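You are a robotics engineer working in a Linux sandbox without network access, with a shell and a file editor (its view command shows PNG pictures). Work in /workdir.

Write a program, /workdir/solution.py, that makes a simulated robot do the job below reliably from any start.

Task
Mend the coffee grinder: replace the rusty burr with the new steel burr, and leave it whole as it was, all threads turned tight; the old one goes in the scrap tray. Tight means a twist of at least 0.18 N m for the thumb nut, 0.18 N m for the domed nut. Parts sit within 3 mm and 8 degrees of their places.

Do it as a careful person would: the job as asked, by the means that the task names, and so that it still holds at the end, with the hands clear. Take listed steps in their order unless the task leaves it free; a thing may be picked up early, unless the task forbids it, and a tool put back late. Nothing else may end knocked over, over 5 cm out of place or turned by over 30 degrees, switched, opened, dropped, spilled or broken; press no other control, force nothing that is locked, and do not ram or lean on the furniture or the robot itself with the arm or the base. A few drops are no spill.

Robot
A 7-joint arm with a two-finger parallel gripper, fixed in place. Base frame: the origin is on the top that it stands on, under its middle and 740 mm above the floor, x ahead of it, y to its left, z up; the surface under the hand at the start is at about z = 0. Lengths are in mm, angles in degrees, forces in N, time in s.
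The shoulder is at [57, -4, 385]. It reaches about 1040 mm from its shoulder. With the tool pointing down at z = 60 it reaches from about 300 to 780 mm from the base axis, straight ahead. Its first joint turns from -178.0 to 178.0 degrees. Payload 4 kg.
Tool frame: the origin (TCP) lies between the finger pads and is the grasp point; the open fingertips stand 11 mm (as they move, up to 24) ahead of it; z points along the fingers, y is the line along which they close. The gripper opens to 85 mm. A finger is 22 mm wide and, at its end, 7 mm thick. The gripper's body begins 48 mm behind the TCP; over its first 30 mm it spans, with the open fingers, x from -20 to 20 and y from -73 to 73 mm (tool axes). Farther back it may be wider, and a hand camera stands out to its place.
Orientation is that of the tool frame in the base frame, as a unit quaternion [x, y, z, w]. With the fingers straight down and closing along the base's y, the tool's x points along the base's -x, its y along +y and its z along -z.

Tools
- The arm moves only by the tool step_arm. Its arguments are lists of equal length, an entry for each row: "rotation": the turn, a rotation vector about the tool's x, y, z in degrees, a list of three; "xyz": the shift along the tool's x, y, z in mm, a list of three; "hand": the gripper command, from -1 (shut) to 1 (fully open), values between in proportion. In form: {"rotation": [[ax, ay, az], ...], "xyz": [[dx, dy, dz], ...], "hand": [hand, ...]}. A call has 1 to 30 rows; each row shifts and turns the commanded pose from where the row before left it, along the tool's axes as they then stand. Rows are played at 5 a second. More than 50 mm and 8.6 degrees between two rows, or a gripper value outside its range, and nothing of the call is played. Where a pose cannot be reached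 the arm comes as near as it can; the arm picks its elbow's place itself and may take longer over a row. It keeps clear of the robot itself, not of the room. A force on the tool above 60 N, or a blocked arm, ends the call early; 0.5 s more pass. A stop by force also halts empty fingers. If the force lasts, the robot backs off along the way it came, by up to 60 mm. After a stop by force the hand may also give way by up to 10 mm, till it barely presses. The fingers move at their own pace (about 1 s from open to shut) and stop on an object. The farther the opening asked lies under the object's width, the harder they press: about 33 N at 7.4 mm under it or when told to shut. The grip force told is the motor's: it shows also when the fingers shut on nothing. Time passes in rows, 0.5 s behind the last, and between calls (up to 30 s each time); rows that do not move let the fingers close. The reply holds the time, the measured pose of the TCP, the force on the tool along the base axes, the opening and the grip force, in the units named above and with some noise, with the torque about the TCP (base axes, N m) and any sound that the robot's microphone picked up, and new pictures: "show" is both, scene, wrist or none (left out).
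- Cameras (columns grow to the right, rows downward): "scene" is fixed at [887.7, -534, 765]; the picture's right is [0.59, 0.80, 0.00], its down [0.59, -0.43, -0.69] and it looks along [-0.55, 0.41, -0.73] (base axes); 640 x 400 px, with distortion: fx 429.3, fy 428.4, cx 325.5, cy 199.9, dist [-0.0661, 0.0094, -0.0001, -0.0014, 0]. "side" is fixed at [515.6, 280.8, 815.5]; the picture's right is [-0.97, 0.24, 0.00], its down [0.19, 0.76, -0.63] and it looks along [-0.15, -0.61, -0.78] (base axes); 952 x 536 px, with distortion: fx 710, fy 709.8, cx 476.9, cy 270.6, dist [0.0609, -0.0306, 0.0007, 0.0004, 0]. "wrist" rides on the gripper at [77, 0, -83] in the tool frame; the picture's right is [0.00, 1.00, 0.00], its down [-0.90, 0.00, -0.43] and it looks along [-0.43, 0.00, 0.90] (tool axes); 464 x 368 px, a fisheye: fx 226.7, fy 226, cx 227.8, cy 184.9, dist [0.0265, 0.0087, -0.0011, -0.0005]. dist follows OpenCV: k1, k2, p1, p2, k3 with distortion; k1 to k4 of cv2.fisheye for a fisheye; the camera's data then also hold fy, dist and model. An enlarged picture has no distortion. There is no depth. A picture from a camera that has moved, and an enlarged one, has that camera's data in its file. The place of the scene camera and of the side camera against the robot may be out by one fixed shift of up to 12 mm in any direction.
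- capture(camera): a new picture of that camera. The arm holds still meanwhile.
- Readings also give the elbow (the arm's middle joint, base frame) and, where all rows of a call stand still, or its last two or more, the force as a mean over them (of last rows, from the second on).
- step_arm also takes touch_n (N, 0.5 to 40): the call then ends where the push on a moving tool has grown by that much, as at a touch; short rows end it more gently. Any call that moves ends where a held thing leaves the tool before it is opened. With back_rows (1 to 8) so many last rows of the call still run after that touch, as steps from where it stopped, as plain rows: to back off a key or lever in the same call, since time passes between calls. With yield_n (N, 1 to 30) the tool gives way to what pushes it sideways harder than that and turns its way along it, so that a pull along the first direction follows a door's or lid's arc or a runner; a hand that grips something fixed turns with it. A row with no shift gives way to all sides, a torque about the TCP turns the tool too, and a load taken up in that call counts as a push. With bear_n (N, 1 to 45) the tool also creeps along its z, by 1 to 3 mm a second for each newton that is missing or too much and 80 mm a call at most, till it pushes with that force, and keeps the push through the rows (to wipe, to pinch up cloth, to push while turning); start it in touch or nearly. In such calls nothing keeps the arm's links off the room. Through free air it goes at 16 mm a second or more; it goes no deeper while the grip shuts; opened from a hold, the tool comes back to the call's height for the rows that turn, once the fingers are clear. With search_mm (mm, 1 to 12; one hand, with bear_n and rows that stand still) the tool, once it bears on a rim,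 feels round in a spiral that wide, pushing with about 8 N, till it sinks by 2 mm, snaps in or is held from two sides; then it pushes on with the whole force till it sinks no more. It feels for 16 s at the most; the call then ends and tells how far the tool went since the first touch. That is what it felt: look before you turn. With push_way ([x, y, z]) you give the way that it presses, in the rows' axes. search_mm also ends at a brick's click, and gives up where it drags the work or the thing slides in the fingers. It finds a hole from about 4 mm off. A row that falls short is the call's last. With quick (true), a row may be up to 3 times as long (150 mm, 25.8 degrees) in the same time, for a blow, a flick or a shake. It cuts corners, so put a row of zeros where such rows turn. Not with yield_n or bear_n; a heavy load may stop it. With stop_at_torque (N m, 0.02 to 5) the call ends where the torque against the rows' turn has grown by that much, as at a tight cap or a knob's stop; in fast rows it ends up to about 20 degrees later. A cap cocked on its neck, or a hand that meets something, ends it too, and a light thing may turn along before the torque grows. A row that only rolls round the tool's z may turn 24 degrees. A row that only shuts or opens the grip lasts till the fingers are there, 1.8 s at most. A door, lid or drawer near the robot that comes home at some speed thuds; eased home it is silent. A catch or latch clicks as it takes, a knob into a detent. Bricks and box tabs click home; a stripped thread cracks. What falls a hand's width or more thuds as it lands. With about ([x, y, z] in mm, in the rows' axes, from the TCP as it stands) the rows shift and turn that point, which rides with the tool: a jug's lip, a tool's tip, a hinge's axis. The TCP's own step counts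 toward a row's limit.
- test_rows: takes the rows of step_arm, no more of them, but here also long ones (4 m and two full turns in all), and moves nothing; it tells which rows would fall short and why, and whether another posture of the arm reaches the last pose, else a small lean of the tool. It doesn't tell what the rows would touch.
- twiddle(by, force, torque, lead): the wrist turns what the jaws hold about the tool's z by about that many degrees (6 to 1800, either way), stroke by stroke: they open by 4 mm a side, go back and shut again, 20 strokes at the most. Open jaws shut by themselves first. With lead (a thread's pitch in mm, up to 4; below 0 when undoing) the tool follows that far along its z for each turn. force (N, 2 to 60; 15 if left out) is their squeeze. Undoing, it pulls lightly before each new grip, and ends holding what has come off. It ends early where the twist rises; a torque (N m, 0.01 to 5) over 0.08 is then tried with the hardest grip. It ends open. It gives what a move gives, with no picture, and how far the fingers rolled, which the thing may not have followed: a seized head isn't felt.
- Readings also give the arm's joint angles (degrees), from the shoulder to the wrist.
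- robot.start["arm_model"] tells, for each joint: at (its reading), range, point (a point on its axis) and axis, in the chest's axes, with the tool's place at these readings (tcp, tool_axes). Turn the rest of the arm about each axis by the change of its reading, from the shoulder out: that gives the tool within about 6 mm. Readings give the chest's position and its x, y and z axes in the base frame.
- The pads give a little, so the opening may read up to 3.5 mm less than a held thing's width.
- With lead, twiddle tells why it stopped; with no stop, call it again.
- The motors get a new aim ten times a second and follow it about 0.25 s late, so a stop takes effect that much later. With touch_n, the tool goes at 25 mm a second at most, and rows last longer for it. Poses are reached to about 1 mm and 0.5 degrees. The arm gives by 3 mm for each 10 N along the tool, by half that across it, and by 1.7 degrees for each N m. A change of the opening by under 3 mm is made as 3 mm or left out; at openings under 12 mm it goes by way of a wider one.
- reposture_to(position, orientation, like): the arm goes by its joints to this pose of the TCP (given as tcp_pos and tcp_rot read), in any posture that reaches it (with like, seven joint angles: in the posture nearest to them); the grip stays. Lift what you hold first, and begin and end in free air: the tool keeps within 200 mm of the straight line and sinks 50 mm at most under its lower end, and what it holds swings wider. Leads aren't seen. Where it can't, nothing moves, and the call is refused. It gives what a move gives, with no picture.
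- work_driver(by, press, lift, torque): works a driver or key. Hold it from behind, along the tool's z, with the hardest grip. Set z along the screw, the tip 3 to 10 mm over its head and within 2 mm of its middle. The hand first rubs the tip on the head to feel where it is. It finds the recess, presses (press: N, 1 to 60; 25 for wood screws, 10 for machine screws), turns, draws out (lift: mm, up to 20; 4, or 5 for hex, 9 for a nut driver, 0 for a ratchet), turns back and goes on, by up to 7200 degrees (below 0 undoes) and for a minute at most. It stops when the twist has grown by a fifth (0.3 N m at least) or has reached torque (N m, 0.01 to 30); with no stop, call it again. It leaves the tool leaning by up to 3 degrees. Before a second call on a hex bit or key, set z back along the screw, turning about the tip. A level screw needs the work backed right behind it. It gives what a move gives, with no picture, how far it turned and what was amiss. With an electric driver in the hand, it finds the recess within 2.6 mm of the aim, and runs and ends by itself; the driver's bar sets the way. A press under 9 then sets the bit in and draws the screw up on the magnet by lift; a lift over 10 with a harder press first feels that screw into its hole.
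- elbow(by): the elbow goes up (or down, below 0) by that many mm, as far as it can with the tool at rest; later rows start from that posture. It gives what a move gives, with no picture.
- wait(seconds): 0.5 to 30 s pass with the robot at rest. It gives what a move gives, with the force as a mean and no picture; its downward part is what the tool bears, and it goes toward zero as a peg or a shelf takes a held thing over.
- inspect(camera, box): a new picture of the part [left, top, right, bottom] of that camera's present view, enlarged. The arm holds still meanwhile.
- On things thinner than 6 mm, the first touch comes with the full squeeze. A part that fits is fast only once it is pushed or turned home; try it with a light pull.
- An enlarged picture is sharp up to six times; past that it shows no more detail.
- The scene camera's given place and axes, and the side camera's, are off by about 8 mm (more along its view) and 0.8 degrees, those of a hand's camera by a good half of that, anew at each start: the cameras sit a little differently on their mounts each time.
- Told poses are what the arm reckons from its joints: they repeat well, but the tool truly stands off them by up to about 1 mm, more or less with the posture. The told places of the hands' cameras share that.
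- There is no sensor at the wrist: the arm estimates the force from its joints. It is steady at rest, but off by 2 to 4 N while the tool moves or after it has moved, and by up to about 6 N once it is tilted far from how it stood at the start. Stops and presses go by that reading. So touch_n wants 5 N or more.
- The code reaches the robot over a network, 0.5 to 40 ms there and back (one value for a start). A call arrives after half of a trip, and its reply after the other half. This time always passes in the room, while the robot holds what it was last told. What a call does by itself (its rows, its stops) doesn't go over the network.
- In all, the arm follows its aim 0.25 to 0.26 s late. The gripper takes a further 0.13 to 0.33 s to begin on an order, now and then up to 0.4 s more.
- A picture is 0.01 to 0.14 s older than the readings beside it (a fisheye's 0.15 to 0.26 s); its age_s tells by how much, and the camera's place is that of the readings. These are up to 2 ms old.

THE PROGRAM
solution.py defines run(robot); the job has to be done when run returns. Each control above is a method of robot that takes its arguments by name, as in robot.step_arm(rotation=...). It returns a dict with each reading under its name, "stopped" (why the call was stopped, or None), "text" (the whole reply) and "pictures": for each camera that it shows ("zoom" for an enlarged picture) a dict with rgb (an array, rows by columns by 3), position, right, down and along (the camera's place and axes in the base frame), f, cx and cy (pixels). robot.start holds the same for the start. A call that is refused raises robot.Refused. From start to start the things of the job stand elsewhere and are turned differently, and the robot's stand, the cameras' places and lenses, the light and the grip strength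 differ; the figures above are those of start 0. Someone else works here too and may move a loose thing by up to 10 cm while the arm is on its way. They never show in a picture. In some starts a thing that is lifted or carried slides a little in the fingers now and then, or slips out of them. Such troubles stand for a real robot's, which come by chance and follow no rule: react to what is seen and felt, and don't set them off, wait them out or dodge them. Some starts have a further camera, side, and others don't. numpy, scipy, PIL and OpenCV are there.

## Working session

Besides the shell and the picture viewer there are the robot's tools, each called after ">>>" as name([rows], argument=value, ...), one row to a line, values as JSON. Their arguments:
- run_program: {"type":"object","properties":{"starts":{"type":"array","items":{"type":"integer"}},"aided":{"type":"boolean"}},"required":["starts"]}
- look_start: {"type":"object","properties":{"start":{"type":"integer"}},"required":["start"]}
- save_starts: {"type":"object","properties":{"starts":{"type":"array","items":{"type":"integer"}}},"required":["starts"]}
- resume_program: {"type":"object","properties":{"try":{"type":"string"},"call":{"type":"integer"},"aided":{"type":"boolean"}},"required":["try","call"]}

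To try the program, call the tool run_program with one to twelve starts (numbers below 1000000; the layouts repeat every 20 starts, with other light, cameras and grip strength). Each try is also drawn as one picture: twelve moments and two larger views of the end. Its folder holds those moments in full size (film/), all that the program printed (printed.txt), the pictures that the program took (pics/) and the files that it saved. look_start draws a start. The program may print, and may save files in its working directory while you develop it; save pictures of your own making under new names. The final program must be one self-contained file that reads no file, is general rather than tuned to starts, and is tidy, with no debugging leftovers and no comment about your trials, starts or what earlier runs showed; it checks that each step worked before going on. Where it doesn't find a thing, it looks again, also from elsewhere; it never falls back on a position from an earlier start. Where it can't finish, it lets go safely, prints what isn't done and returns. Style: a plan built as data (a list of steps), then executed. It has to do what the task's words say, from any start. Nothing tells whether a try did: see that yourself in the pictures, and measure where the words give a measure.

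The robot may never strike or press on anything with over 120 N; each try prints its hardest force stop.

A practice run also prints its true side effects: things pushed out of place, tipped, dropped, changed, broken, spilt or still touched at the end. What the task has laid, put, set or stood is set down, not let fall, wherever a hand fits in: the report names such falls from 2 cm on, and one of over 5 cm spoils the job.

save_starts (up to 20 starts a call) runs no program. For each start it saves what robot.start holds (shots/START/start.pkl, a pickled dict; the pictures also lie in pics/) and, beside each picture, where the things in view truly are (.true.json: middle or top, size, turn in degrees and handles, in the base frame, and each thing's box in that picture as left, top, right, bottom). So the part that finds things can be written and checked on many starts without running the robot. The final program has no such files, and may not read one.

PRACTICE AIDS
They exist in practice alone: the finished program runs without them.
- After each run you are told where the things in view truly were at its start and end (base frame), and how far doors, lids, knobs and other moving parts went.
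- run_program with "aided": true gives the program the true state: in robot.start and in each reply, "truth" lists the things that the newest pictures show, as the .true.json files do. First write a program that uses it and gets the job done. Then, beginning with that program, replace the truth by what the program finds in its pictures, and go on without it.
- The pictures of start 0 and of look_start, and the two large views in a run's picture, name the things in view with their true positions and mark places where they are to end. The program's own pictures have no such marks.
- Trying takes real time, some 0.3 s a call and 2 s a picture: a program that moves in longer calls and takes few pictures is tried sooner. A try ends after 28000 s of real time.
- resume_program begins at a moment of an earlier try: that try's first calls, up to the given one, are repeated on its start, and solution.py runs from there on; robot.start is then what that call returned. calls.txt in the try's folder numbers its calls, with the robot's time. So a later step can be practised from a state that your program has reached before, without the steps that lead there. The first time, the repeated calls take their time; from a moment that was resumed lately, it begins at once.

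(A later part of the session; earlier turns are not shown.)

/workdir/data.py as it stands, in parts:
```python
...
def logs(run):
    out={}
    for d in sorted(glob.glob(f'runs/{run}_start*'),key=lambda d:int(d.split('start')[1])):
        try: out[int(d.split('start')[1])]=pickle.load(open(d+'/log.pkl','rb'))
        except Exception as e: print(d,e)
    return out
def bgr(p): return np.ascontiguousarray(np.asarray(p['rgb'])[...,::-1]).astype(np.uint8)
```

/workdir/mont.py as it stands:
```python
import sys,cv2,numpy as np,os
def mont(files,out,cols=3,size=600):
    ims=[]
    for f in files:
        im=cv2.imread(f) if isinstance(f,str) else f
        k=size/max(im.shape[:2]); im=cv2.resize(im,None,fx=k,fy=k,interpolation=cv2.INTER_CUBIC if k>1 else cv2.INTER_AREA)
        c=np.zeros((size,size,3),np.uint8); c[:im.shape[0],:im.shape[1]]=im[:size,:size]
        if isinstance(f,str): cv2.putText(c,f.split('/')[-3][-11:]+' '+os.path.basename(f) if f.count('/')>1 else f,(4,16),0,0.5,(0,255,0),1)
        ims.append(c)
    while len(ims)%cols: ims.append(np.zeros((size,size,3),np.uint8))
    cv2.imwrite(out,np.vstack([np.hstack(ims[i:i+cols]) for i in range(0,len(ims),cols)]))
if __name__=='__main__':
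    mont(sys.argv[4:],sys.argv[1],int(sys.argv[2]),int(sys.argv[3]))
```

View /workdir/v/a.png

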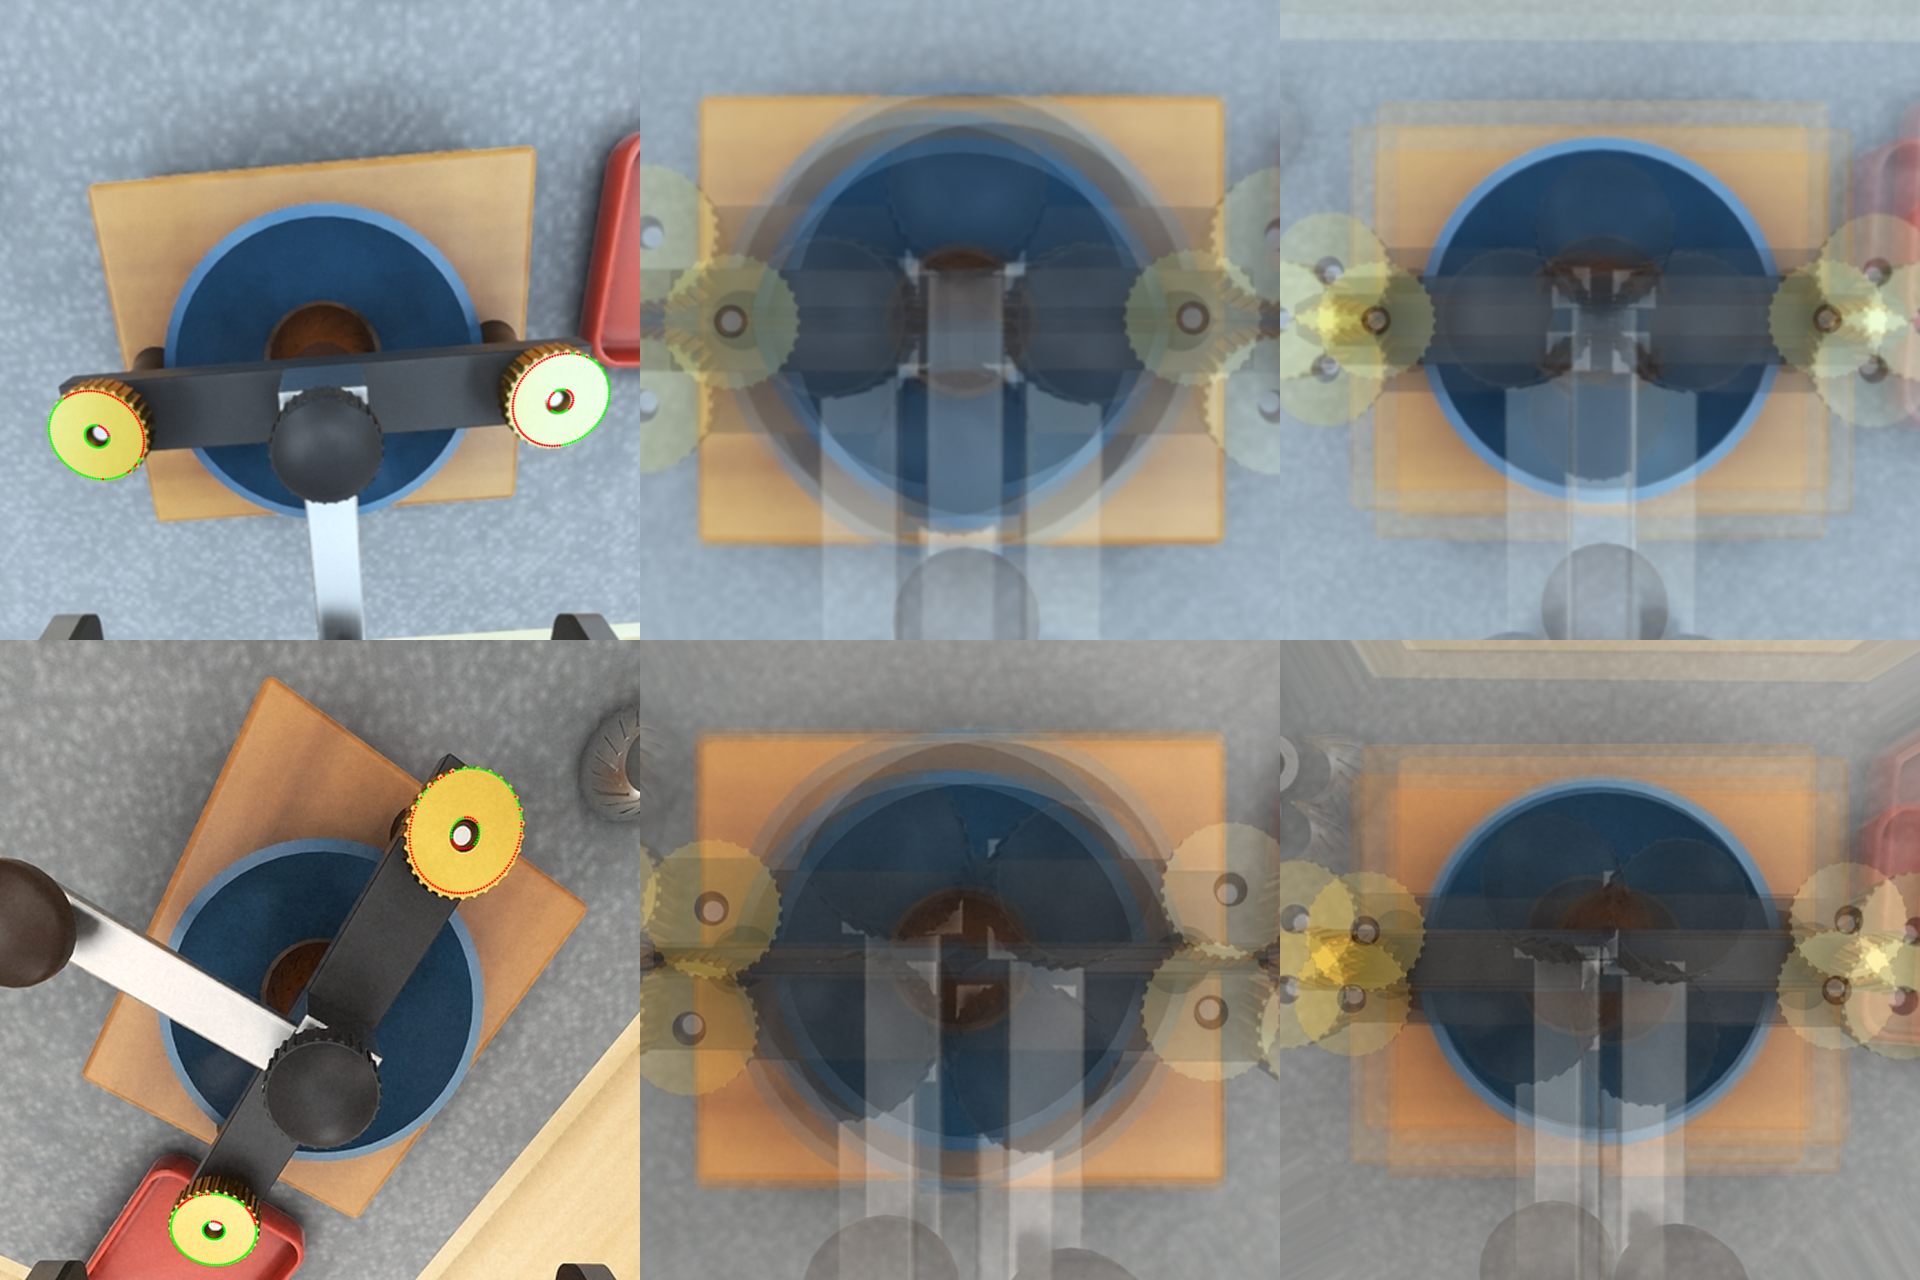

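```bash
cd /workdir; ls; for f in src/*.py devv.py data.py t1.py lay.py; do echo "=== $f"; cat $f; done
```

```text
M.pkl
data.py
dev
devv.py
lay.py
mont.py
pics
runs
shots
solution.py
src
start0
t1.py
v
=== src/a_geom.py
import cv2
import numpy as np
from scipy.ndimage import gaussian_filter1d
from scipy.spatial.transform import Rotation as Rot

# ---------------------------------------------------------------- geometry (mm, degrees)

UP = np.array([0.0, 0.0, 1.0])


def wrap(angle):
    return (angle + 180.0) % 360.0 - 180.0


def unit(v):
    v = np.asarray(v, float)
    return v / np.maximum(np.linalg.norm(v, axis=-1, keepdims=True), 1e-9)


def heading(angle):
    return np.array([np.cos(np.radians(angle)), np.sin(np.radians(angle)), 0.0])


def bearing(v):
    return float(np.degrees(np.arctan2(v[1], v[0])))


def angle_between(a, b):
    return float(np.degrees(np.arccos(np.clip(unit(a) @ unit(b), -1.0, 1.0))))


def frame(shift=(0, 0, 0), turn=(0, 0, 0)):
    """A 4x4 pose from a shift and a rotation vector."""
    pose = np.eye(4)
    pose[:3, :3] = cv2.Rodrigues(np.radians(np.asarray(turn, float)))[0]
    pose[:3, 3] = shift
    return pose


def inv(pose):
    return np.linalg.inv(pose)


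def apply(pose, points):
    return np.asarray(points, float) @ pose[:3, :3].T + pose[:3, 3]


def shifted(pose, by):
    return frame(by) @ pose


def turned(pose, turn, about=None):
    """The pose turned by a base-frame rotation vector about a point (its own origin by default)."""
    about = pose[:3, 3] if about is None else np.asarray(about, float)
    return frame(about, turn) @ frame(-about) @ pose


def swing(a, b):
    """The rotation vector of the shortest turn that takes direction a to direction b."""
    return unit(np.cross(a, b)) * angle_between(a, b)


def tilt_of(pose):
    return angle_between(pose[:3, 2], UP)


=== src/b_view.py
# ---------------------------------------------------------------- pictures and outline fitting

class View:
    """One picture with its camera; `mount` corrects the told place of the camera."""

    def __init__(self, picture, mount=np.eye(4)):
        self.rgb = np.asarray(picture["rgb"], np.float32)
        axes = np.column_stack([picture["right"], picture["down"], picture["along"]])
        self.told = frame(picture["position"], Rot.from_matrix(axes).as_rotvec(degrees=True))
        self.pose = self.told @ mount
        self.focal = np.array([picture["f"], picture.get("fy", picture["f"])], float)
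        self.centre = np.array([picture["cx"], picture["cy"]], float)
        self.model = picture.get("model")
        self.dist = picture.get("dist")
        self.seen = np.ones(self.rgb.shape[:2], np.uint8)

    @property
    def eye(self):
        return self.pose[:3, 3]

    def project(self, points):
        local = (np.asarray(points, float) - self.eye) @ self.pose[:3, :3]
        xy = local[..., :2] / np.maximum(local[..., 2:], 1e-3)
        r = np.maximum(np.linalg.norm(xy, axis=-1, keepdims=True), 1e-9)
        if self.model == "fisheye":
            a = np.arctan(r)
            xy = xy / r * a * (1 + sum(k * a ** (2 * i + 2) for i, k in enumerate(self.dist)))
        elif self.model == "radial":
            r2 = np.minimum(r, 1.5) ** 2
            xy = xy * (1 + self.dist[0] * r2 + self.dist[1] * r2 ** 2)
        return xy * self.focal + self.centre

    def scale(self, point):
        """Pixels to the millimetre at a point."""
        return self.focal[0] / np.linalg.norm(point - self.eye)

    def sample(self, pixels, image=None):
        image = self.rgb if image is None else image
        flat = np.clip(pixels.reshape(-1, 2), -9, 9999).astype(np.float32)
        grid = np.resize(flat, (len(flat) // 1024 + 1, 1024, 2))
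        values = cv2.remap(image, grid, None, cv2.INTER_LINEAR, borderMode=cv2.BORDER_REPLICATE)
        return values.reshape(-1, *image.shape[2:])[:len(flat)].reshape(*pixels.shape[:-1], *image.shape[2:])

    def shows(self, pixels):
        size = np.array(self.seen.shape[::-1])
        inside = np.all((pixels > 2) & (pixels < size - 3), axis=-1)
        at = np.clip(pixels, 0, size - 1).round().astype(int)
        return inside & (self.seen[at[..., 1], at[..., 0]] > 0)

    def hide(self, corners):
        """Marks the convex hull of these points as standing in front of all else."""
        hull = cv2.convexHull(np.clip(self.project(corners), -9999, 9999).round().astype(np.int32))
        cv2.fillConvexPoly(self.seen, hull, 0)


def ramp(value, low, high):
    return np.clip((value - low) / (high - low), 0.0, 1.0)


def tones(rgb):
    """Colour measures that grow inside an outline of that tone."""
    r, g, b = np.moveaxis(rgb, -1, 0)
    total = r + g + b + 30.0
    light = np.log(total) / 3
    return {"blue": (b - r) / total, "warm": (r - b) / total, "red": (r - g) / total,
            "light": light, "dark": -light}


class Outline:
    """Points on the visible edges of a shape, each with its tangent, outward way and tone."""

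    def __init__(self, shape, view, pose):
        eye = apply(inv(pose), view.eye)
        pieces = shape(eye)
        points, along, outward = (np.vstack([piece[i] for piece in pieces]) for i in range(3))
        tone = np.concatenate([[piece[3]] * len(piece[0]) for piece in pieces])
        pixels = view.project(apply(pose, points))
        keep = view.shows(pixels)
        self.view, self.points, self.tone, self.pixels = view, points[keep], tone[keep], pixels[keep]
        self.along = unit(view.project(apply(pose, self.points + 0.05 * along[keep])) - self.pixels)
        normal = self.along[:, ::-1] * [1, -1]
        out = view.project(apply(pose, self.points + 0.05 * outward[keep])) - self.pixels
        self.normal = normal * np.where(np.sum(normal * out, axis=1) < 0, -1, 1)[:, None]

    def edges(self, reach):
        """Edge strength (0..1) along each normal, up to `reach` pixels either way, and its exact place."""
        steps = np.arange(-reach - 4, reach + 5)
        line = self.pixels[:, None] + steps[None, :, None] * self.normal[:, None]
        colour = np.mean([self.view.sample(line + k * self.along[:, None]) for k in (-2, -1, 0, 1, 2)], axis=0)
        level = gaussian_filter1d(colour.mean(axis=2), 2.0, axis=1)
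        slope = np.linalg.norm(gaussian_filter1d(colour, 0.9, axis=1, order=1), axis=2) / (level + 40.0)
        left, mid, right = slope[:, 3:-5], slope[:, 4:-4], slope[:, 5:-3]
        peak = (mid > left) & (mid >= right)
        place = steps[4:-4] + np.clip(0.5 * (right - left) / np.maximum(2 * mid - left - right, 1e-9), -0.5, 0.5)
        strength = peak * np.maximum(mid - 0.02, 0.0) / (mid + 0.05)
        for name, measure in tones(colour).items():
            rows = self.tone == name
            step = (measure[rows, 2:-6] + measure[rows, 1:-7] - measure[rows, 6:-2] - measure[rows, 7:-1]) / 2
            strength[rows] *= ramp(step, 0.0, 0.04)
        return strength, place


def fit(scene, spread, reach, rounds=7):
    """Fits outlines to picture edges.

    scene(x) lists (view, shape, pose) for the parameters x; `spread` is their expected size about 0 and
    `reach` how many pixels off the outlines may start. Returns x and the share of the outlines that lies on edges.
    """
    spread = np.asarray(spread, float)
    x = np.zeros(len(spread))
    share = 0.0

    def offsets(outlines, values):
        return np.concatenate([np.sum((view.project(apply(pose, o.points)) - o.pixels) * o.normal, axis=1)
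                               for o, (view, _, pose) in zip(outlines, scene(values))])

    for turn in range(rounds):
        outlines = [Outline(shape, view, pose) for view, shape, pose in scene(x)]
        if sum(len(o.points) for o in outlines) < 12:
            return x, 0.0
        span = int(max(reach * 0.5 ** turn, 3))
        strength, place = (np.vstack(part) for part in zip(*(o.edges(span) for o in outlines)))
        slopes = np.column_stack([offsets(outlines, x + 0.01 * step) * 100 for step in np.diag(spread)])
        move = best_move(strength, slopes, x / spread, span) if span > 4 else np.zeros(len(x))
        rows = np.arange(len(place))
        for width in np.geomspace(max(span / 4, 1.5), max(span / 10, 0.8), 5):
            miss = place - (slopes @ move)[:, None]
            weights = strength / (1 + (miss / width) ** 2) ** 2
            best = weights.argmax(axis=1)
            weight = weights[rows, best] / max(width, 1.0) ** 2
            normal = slopes.T @ (slopes * weight[:, None]) + np.eye(len(x))
            move = np.linalg.solve(normal, slopes.T @ (weight * place[rows, best]) - x / spread)
        x = x + move * spread
        share = float(np.mean(np.max(ramp(strength, 0.0, 0.3) * (np.abs(miss) < 1.3), axis=1)))
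    scene(x)
    return x, share


def best_move(strength, slopes, start, span):
    """A seeded random search for the parameter step that puts most outline points on edges."""
    random = np.random.default_rng(0)
    rows = np.arange(0, len(slopes), len(slopes) // 300 + 1)
    shape = np.linalg.cholesky(np.linalg.inv(slopes.T @ slopes / len(slopes) / (span / 2.5) ** 2 + np.eye(len(start))))
    moves = np.zeros((1, len(start)))
    for size in (1.0, 0.4, 0.15):
        blur = max(span * size / 7, 0.8)
        field = gaussian_filter1d(strength[rows], blur, axis=1, mode="constant") * blur * 2.5
        field = np.pad(np.minimum(field, 0.8), ((0, 0), (1, 1)))
        tries = moves[random.integers(len(moves), size=3000)]
        moves = np.vstack([moves, tries + random.normal(size=tries.shape) @ shape.T * size])
        at = np.clip((moves @ slopes[rows].T).round().astype(int) + span + 1, 0, 2 * span + 2)
        score = field[np.arange(len(rows)), at].mean(axis=1) - 0.005 * np.sum((moves + start) ** 2, axis=1)
        moves = moves[np.argsort(-score)[:12]]
    return moves[0]


=== src/c_shapes.py
# ---------------------------------------------------------------- shapes of the parts

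def facing(eye, points, normal):
    return np.sum(unit(eye - points) * normal, axis=-1)


def ring(eye, radius, z, tone, centre=(0, 0), when=None, gap=1.5):
    """A level circle; when(top, side) picks its points by how a top face and a side face there face the eye."""
    a = np.linspace(0, 2 * np.pi, int(np.clip(2 * np.pi * radius / gap, 20, 120)), endpoint=False)
    out = np.column_stack([np.cos(a), np.sin(a), 0 * a])
    points = radius * out + [*centre, z]
    keep = np.ones(len(a), bool) if when is None else when(facing(eye, points, UP), facing(eye, points, out))
    return points[keep], np.cross(UP, out)[keep], out[keep], tone


def line(start, end, outward, tone, gap=2.0):
    start, end = np.asarray(start, float), np.asarray(end, float)
    count = max(int(np.linalg.norm(end - start) / gap), 2)
    points = start + (np.arange(count)[:, None] + 0.5) / count * (end - start)
    return points, np.tile(unit(end - start), (count, 1)), np.tile(np.asarray(outward, float), (count, 1)), tone


=== devv.py
import glob
exec(''.join(open(f).read() for f in sorted(glob.glob('/workdir/src/*.py'))),globals())
from data import *
def draw(view,items,k=2,im=None,mask=False):
    if im is None:
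        im=cv2.resize(view.rgb[...,::-1].astype(np.uint8),None,fx=k,fy=k,interpolation=cv2.INTER_CUBIC)
        if mask:
            m=cv2.resize(view.seen,None,fx=k,fy=k,interpolation=cv2.INTER_NEAREST)
            im[m==0]=im[m==0]*0.6+np.array([100,0,100])
    for shape,pose in items:
        o=Outline(shape,view,pose)
        if not len(o.points): continue
        st,pl=o.edges(3)
        ok=np.max(st*(np.abs(pl)<1.3),axis=1)>0.12
        for p,g in zip(o.pixels,ok):
            q=(p+0.5)*k-0.5
            cv2.circle(im,(int(q[0]*16),int(q[1]*16)),20,(0,255,0) if g else (0,0,255),-1,cv2.LINE_AA,4)
    return im
def ortho(view,pose,z,half,res=0.25):
    g=np.arange(-half,half,res); X,Y=np.meshgrid(g,-g)
    P=apply(pose,np.stack([X,Y,0*X+z],-1))
    return view.sample(view.project(P))[...,::-1].astype(np.uint8).copy()
=== data.py
import pickle,glob,numpy as np,cv2
from mont import mont
def logs(run):
    out={}
    for d in sorted(glob.glob(f'runs/{run}_start*'),key=lambda d:int(d.split('start')[1])):
        try: out[int(d.split('start')[1])]=pickle.load(open(d+'/log.pkl','rb'))
        except Exception as e: print(d,e)
    return out
def bgr(p): return np.ascontiguousarray(np.asarray(p['rgb'])[...,::-1]).astype(np.uint8)
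=== t1.py
from devv import *
L=logs('007')
def tr(s):
    t=[x for x in L[s][0]['truth'] if x['name']=='bridge bar'][0]
    return frame([*t['centre'][:2],0],[0,0,t['yaw']])
def nuts(eye):
    o=[]
    for x in (-62,62):
        o+=[ring(eye,3.2,140,'dark',(x,0),gap=0.6),ring(eye,12.6,140,'light',(x,0),gap=0.7)]
    return o
ims=[];M={}
for s in L:
    V=[View(e['pic']) for e in L[s] if e['tag']=='cal']; G=tr(s)
    def scene(x):
        m=frame(x[:3],x[3:6])
        for v in V: v.pose=v.told@m
        return [(v,nuts,G@frame([x[6],x[7],0])) for v in V]
    x,q=fit(scene,[4,4,4,.5,.5,.5,.5,.5],32)
    print(s,x.round(2),round(q,2)); M[s]=frame(x[:3],x[3:6])
    if s in(1,16):
        ims+=[draw(V[0],[(nuts,G@frame([x[6],x[7],0]))])]
        for z in (69,100):
            a=np.mean([ortho(v,G,z,90) for v in V],axis=0).astype(np.uint8); ims.append(a)
pickle.dump(M,open('M.pkl','wb'))
mont(ims,'v/a.png',3,640)
=== lay.py
import pickle,json,numpy as np
def truth(s):
    th={}
    for c in ['scene','side','wrist']:
        t=json.load(open(f'shots/{s}/pics/000_{c}.true.json'))
        for x in t['things']:
            n=x['name']
            p=x.get('centre',x.get('top'))
            key=(n,tuple(p))
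            th[key]=x
    return list(th.values())
if __name__=='__main__':
  for s in range(20):
    th=truth(s)
    g=[x for x in th if x['name']=='bridge bar'][0]
    c=np.array(g['centre']);a=np.radians(g['yaw'])
    R=np.array([[np.cos(a),np.sin(a),0],[-np.sin(a),np.cos(a),0],[0,0,1]])
    print('==',s,c,g['yaw'],'r',np.hypot(*c[:2]).round())
    for x in sorted(th,key=lambda x:x['name']):
        p=np.array(x.get('centre',x.get('top')))
        q=R@(p-c*[1,1,0])
        print('    ',x['name'],q.round(),x.get('size'),(x.get('yaw',0)-g['yaw']+180)%360-180, 'r',np.hypot(*p[:2]).round())
```

```bash
cd /workdir; for f in dev/lib.py dev/e3.py dev/e4.py; do echo "=== $f"; cat $f; done; nproc; free -g
```

```text
=== dev/lib.py
import numpy as np
from scipy.spatial.transform import Rotation as Rot
R0=Rot.from_quat([0,1,0,0])
def wrap(a): return (a+180)%360-180
def orient(yaw,lean=(0,0)):
    return Rot.from_rotvec([lean[0],lean[1],0],degrees=True)*Rot.from_euler('z',yaw,degrees=True)*R0
def split(R):
    z=-R.apply([0,0,1]); ax=np.cross([0,0,1],z); n=np.linalg.norm(ax)
    lean=ax/max(n,1e-9)*np.degrees(np.arctan2(n,z[2]))
    x=(Rot.from_rotvec(lean,degrees=True).inv()*R*R0.inv()).apply([1,0,0])
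    return np.degrees(np.arctan2(x[1],x[0])),lean[:2]
def az(p): return np.degrees(np.arctan2(p[1],p[0]-57))
def H(mm): return float(np.clip(mm/85*2-1,-1,1))
def brief(r):
    y,l=split(Rot.from_quat(r['tcp_rot']))
    extra=[l[:110] for l in r['text'].split('\n') if l.split(':')[0] not in ("joints allow a turn about the tool's z of",'mean force','time_s','tcp_pos','tcp_rot','contact_force','torque','opening','gripper_force','joint angles','elbow','chest position','chest axes')]
    return f"t={r['time_s']} p={r['tcp_pos']} y={y:.1f} l={l.round(1).tolist()} F={r['contact_force']} T={r['torque']} o={r['opening']} g={r['gripper_force']} q3,7={r['joint angles'][2]},{r['joint angles'][6]} {extra or ''}".replace(', ',',')
class Arm:
    def __init__(s, robot):
        s.robot=robot; s.r=robot.start; s.quiet=False
        if 'tcp_pos' not in s.r: s.r=robot.wait(seconds=0.5)
        s.hand=H(s.r['opening']) if s.r['gripper_force']<3 else -1
    @property
    def p(s): return np.array(s.r['tcp_pos'],float)
    @property
    def R(s): return Rot.from_quat(s.r['tcp_rot'])
    @property
    def yaw(s):
        y=split(s.R)[0]; mid=az(s.p)+180+s.r['joint angles'][6]
        return mid+wrap(y-mid)
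    def call(s,name,**kw):
        r=getattr(s.robot,name)(**kw)
        if 'tcp_pos' in r:
            s.r=r
            if not s.quiet: print(name[:4],{k:v for k,v in kw.items() if k not in('rotation','xyz','hand')} or '',brief(r))
        return r
    def rows(s,xyz,rot=None,**kw):
        rot=rot or [[0,0,0]]*len(xyz)
        return s.call('step_arm',rotation=rot,xyz=xyz,hand=[s.hand]*len(xyz),**kw)
    def go(s,p=None,yaw=None,lean=(0,0),hand=None,step=45,still=0,**kw):
        p0,y0,l0=s.p,s.yaw,split(s.R)[1]
        p=p0 if p is None else np.array(p,float)
        mid=az(p)+180
        yaw=y0 if yaw is None else mid+wrap(yaw-mid)
        if hand is not None: s.hand=hand
        lean=np.array(lean,float)
        n=int(max(1,np.ceil(np.linalg.norm(p-p0)/step),np.ceil(np.hypot(yaw-y0,np.linalg.norm(lean-l0))/8)))
        Rs=[orient(y0+(yaw-y0)*i/n,l0+(lean-l0)*i/n) for i in range(n+1)]
        xyz=[Rs[i].inv().apply((p-p0)/n).tolist() for i in range(n)]+[[0,0,0]]*still
        rot=[(Rs[i].inv()*Rs[i+1]).as_rotvec(degrees=True).tolist() for i in range(n)]+[[0,0,0]]*still
        for i in range(0,len(rot),30):
            r=s.rows(xyz[i:i+30],rot[i:i+30],**kw)
            if r['stopped']: break
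        if 'out of reach' in r['text']: raise RuntimeError('reach')
        return r
    def fine(s,p,yaw=None,lean=(0,0),tol=0.3,**kw):
        if yaw is None: yaw=s.yaw
        q=s.quiet; s.quiet=True; errs=[]
        for i in range(5):
            s.go(p,yaw,lean,still=1,**kw)
            e=np.linalg.norm((s.p-p)*[1,1,0.5]); errs.append(round(float(e),2))
            if e<tol: break
        s.quiet=q
        if not q: print('fine',errs,brief(s.r))
    def up(s,dz,**kw): return s.rows([[0,0,-dz/np.ceil(abs(dz)/kw.get('step',20))]]*int(np.ceil(abs(dz)/kw.pop('step',20))),**kw)
    def grip(s,mm=None):
        s.hand=-1 if mm is None else H(mm)
        return s.rows([[0,0,0]]*2)
    def roll(s,deg,dz=0,step=24,**kw):
        n=int(np.ceil(abs(deg)/step))
        return s.rows([[0,0,-dz/n]]*n,[[0,0,-deg/n]]*n,**kw)
    def zoom(s,half=60,c=(228,235)):
        return s.robot.inspect(camera='wrist',box=[c[0]-half,c[1]-half,c[0]+half,c[1]+half])
    def truth(s,*names):
        r=s.robot.capture(camera='scene')
        for t in r['truth']:
            if any(n in t['name'] for n in names): print('   T',t['name'],t.get('centre'),t.get('yaw'),t.get('tilt'),t.get('foot_top_z'))
        return r['truth']
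=== dev/e3.py
def run(robot):
    a=Arm(robot)
    G=np.array([480.7,-195.5,0.]); ang=np.radians(-0.6)
    def W(x,y,z): return G+[x*np.cos(ang)-y*np.sin(ang),x*np.sin(ang)+y*np.cos(ang),z]
    def park(x,y,z,yaw=None,o=45,top=200):
        a.quiet=True
        a.go(W(x,y,a.p[2]),yaw)
        a.go(W(x,y,z+8))
        a.quiet=False
        a.go(W(x,y,z-10),step=2,touch_n=6)
        p=a.p
        a.quiet=True
        a.grip(o)
        a.zoom(70)
        a.go(W(x,y,top))
        a.quiet=False
        return p
    def look(x,y,z,yaw=180,half=40):
        a.quiet=True
        a.go(W(x-77,y,z+40),yaw,still=2); a.zoom(half,(228,84))
        a.go(W(x,y,z+40),yaw,still=2); a.zoom(half,(228,200))
        a.quiet=False
    def stroke(deg,dz,**kw):
        n=int(np.ceil(abs(deg)/24))
        a.hand=-1
        return a.rows([[0,0,0]]+[[0,0,-dz/n]]*n,[[0,0,0]]+[[0,0,-deg/n]]*n,**kw)
    def back(deg,p):
        n=int(np.ceil(abs(deg)/24))
        a.hand=H(36)
        d=a.R.inv().apply(p-a.p)
        return a.rows([[0,0,0],d.tolist()]+[[0,0,0]]*n,[[0,0,0]]*2+[[0,0,deg/n]]*n)
    a.grip(36)
    a.go(W(-62,0,200),180)
    y0=az(W(-62,0,0))+180-150
    a.go(W(-62,0,190),y0)
    a.go(W(-62,0,150.5),y0,still=1)
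    for k in range(12):
        stroke(300,0.83)
        if k>=6:
            z=a.p[2]
            a.rows([[0,0,-2]]*2+[[0,0,0]]*2)
            if a.p[2]-z>2.6: break
            a.rows([[0,0,4]])
        back(300,W(-62,0,150.5+0.83*(k+1)))
    a.up(30)
    a.zoom()
    pn=park(-150,-90,34,180)
    a.truth('thumb','blue')
    look(-62,0,137)
    a.go(W(0,0,200),180); a.grip(45)
    a.go(W(0,0,138),180+np.degrees(ang),still=1)
    a.zoom(130,(228,190))
    a.grip()
    a.up(16,step=4); a.up(44,step=8)
    a.zoom(130,(228,190))
    a.truth('bridge','blue')
    pb=park(0,110,34,180)
    look(0,0,161,half=70)
    a.grip(36)
    a.go(W(0,0,122),180,still=1)
    a.zoom()
    a.grip()
    a.up(40,step=8); a.up(70,step=12)
    a.zoom(80)
    a.truth('rusty','blue')
    park(172,20,66,180,o=36,top=230)
    look(0,0,161,half=90)
    a.truth('rusty','blue','bridge','steel')
    a.go([359,-217,200],90); a.grip(40)
    a.go([359,-217,100],90,still=1)
    a.zoom()
    a.go([359,-217,62],90,still=1)
    a.zoom()
    a.grip()
    a.zoom()
    a.go([359,-217,232],90)
    a.zoom()
    a.fine(W(0,0,222),180)
    a.zoom()
    a.go(W(0,0,110),step=4,touch_n=8)
    a.truth('steel','blue')
=== dev/e4.py
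import pickle
def run(robot):
    a=Arm(robot); a.quiet=True
    log=[]
    def keep(tag,r):
        for c,p in r['pictures'].items():
            log.append(dict(tag=tag,cam=c,pic=p,r={k:v for k,v in a.r.items() if k not in('pictures',)},truth=r.get('truth')))
    T={t['name']:t for t in robot.start['truth']}
    G=np.array(T['bridge bar']['centre'])*[1,1,0]; psi=T['bridge bar']['yaw']
    def E(y): return np.array([np.cos(np.radians(y)),np.sin(np.radians(y)),0])
    def lean_for(p,yaw=None):
        u=E(az(p))
        for t in (0,4,8,12,16,-4,-8,-12):
            w=p+310*(np.array([0,0,1])*np.cos(np.radians(t))-u*np.sin(np.radians(t)))
            if 255<np.linalg.norm(w-[57,-4,385])<708: return np.cross(u,[0,0,1])[:2]*t
        return (0,0)
    mid=az(G)+180
    p=G+[0,0,290]
    a.go(p,mid,lean_for(p),still=1)
    keep('over',robot.capture(camera='wrist'))
    for d in (-135,-45,45,135):
        p=G+[0,0,215]+E(mid+d)*25
        a.go(p,mid+d,still=1)
        keep('cal',a.zoom(95,(228,135)))
    keep('fing',a.zoom(110,(228,255)))
    def burr():
        r=robot.capture(camera='wrist'); keep('full',r)
        b=[t for t in r['truth'] if 'steel' in t['name']]
        if b:
            b=b[0]
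            print('  burr',b['centre'],b['yaw'],b['tilt'],'in tool',a.R.inv().apply(np.array(b['centre'])-a.p).round(1),'o',a.r['opening'],a.r['stopped'],'t',a.r['time_s'])
            return b
    B=np.array(T['new steel burr']['centre'])
    for rep in range(3):
        yaw=az(B)+180
        p=B*[1,1,0]+[0,0,215]
        a.go(p,yaw,lean_for(p),hand=H(40))
        p=B*[1,1,0]+[0,0,150]
        a.go(p,yaw,lean_for(p),still=1)
        b=burr()
        if np.linalg.norm(B-b['centre'])>3:
            print('moved'); B=np.array(b['centre']); continue
        keep('burr',a.zoom(40,(228,170)))
        if b['tilt']>3 or np.hypot(B[0]-G[0],B[1]-G[1])<135: break
        yaw=np.degrees(np.arctan2(*(B-G)[1::-1]))+180
        if abs(wrap(yaw-az(B)-180))>120: yaw+=180
        p=B*[1,1,0]+[0,0,85]; a.go(p,yaw,lean_for(p),still=1)
        b=burr()
        if np.linalg.norm(B-b['centre'])>3:
            print('moved'); B=np.array(b['centre']); a.up(120); continue
        p=B*[1,1,0]+[0,0,61]; l=lean_for(p); a.go(p,yaw,l,still=1)
        a.grip(); burr()
        q=B*[1,1,0]+[0,0,245]
        a.go(q,yaw,lean_for(q)); burr()
        a.go(G+[0,0,245],mid); b=burr()
        keep('held',a.zoom(60))
        if a.r['opening']<10: print('LOST',a.r['text']); keep('lost',robot.capture(camera='scene')); break
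        a.go(q,yaw,lean_for(q)); b=burr()
        a.go(p+[0,0,15],yaw,l); b=burr()
        if a.r['opening']<10: print('LOST',a.r['text']); keep('lost',robot.capture(camera='scene')); break
        a.go(p-[0,0,5],yaw,l,step=3,touch_n=7)
        a.grip(40); a.up(40); b=burr(); B=np.array(b['centre'])
    pickle.dump(log,open('log.pkl','wb'))
2
               total        used        free      shared  buff/cache   available
Mem:               3           0           3           0           0           3
Swap:              0           0           0
```

```bash
cd /workdir; python3 - <<'E'
from data import *
L=logs('007')
ims=[]
for s in (1,16):
    for e in L[s]:
        if e['tag'] in('over','cal','fing','burr','held') and len(ims)<(8 if s==1 else 16): ims.append(bgr(e['pic']))
mont(ims,'v/a.png',4,464)
E
ls runs/006_start0/pics | head -100; ls runs/005_start0/pics | wc -l
```

```text
251_zoom.json
251_zoom.png
278_zoom.json
278_zoom.png
283_zoom.json
283_zoom.png
285_scene.json
285_scene.png
287_zoom.json
287_zoom.png
289_zoom.json
289_zoom.png
293_zoom.json
293_zoom.png
297_zoom.json
297_zoom.png
298_scene.json
298_scene.png
303_zoom.json
303_zoom.png
306_zoom.json
306_zoom.png
308_zoom.json
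308_zoom.png
311_zoom.json
311_zoom.png
315_zoom.json
315_zoom.png
316_scene.json
316_scene.png
321_zoom.json
321_zoom.png
26
```

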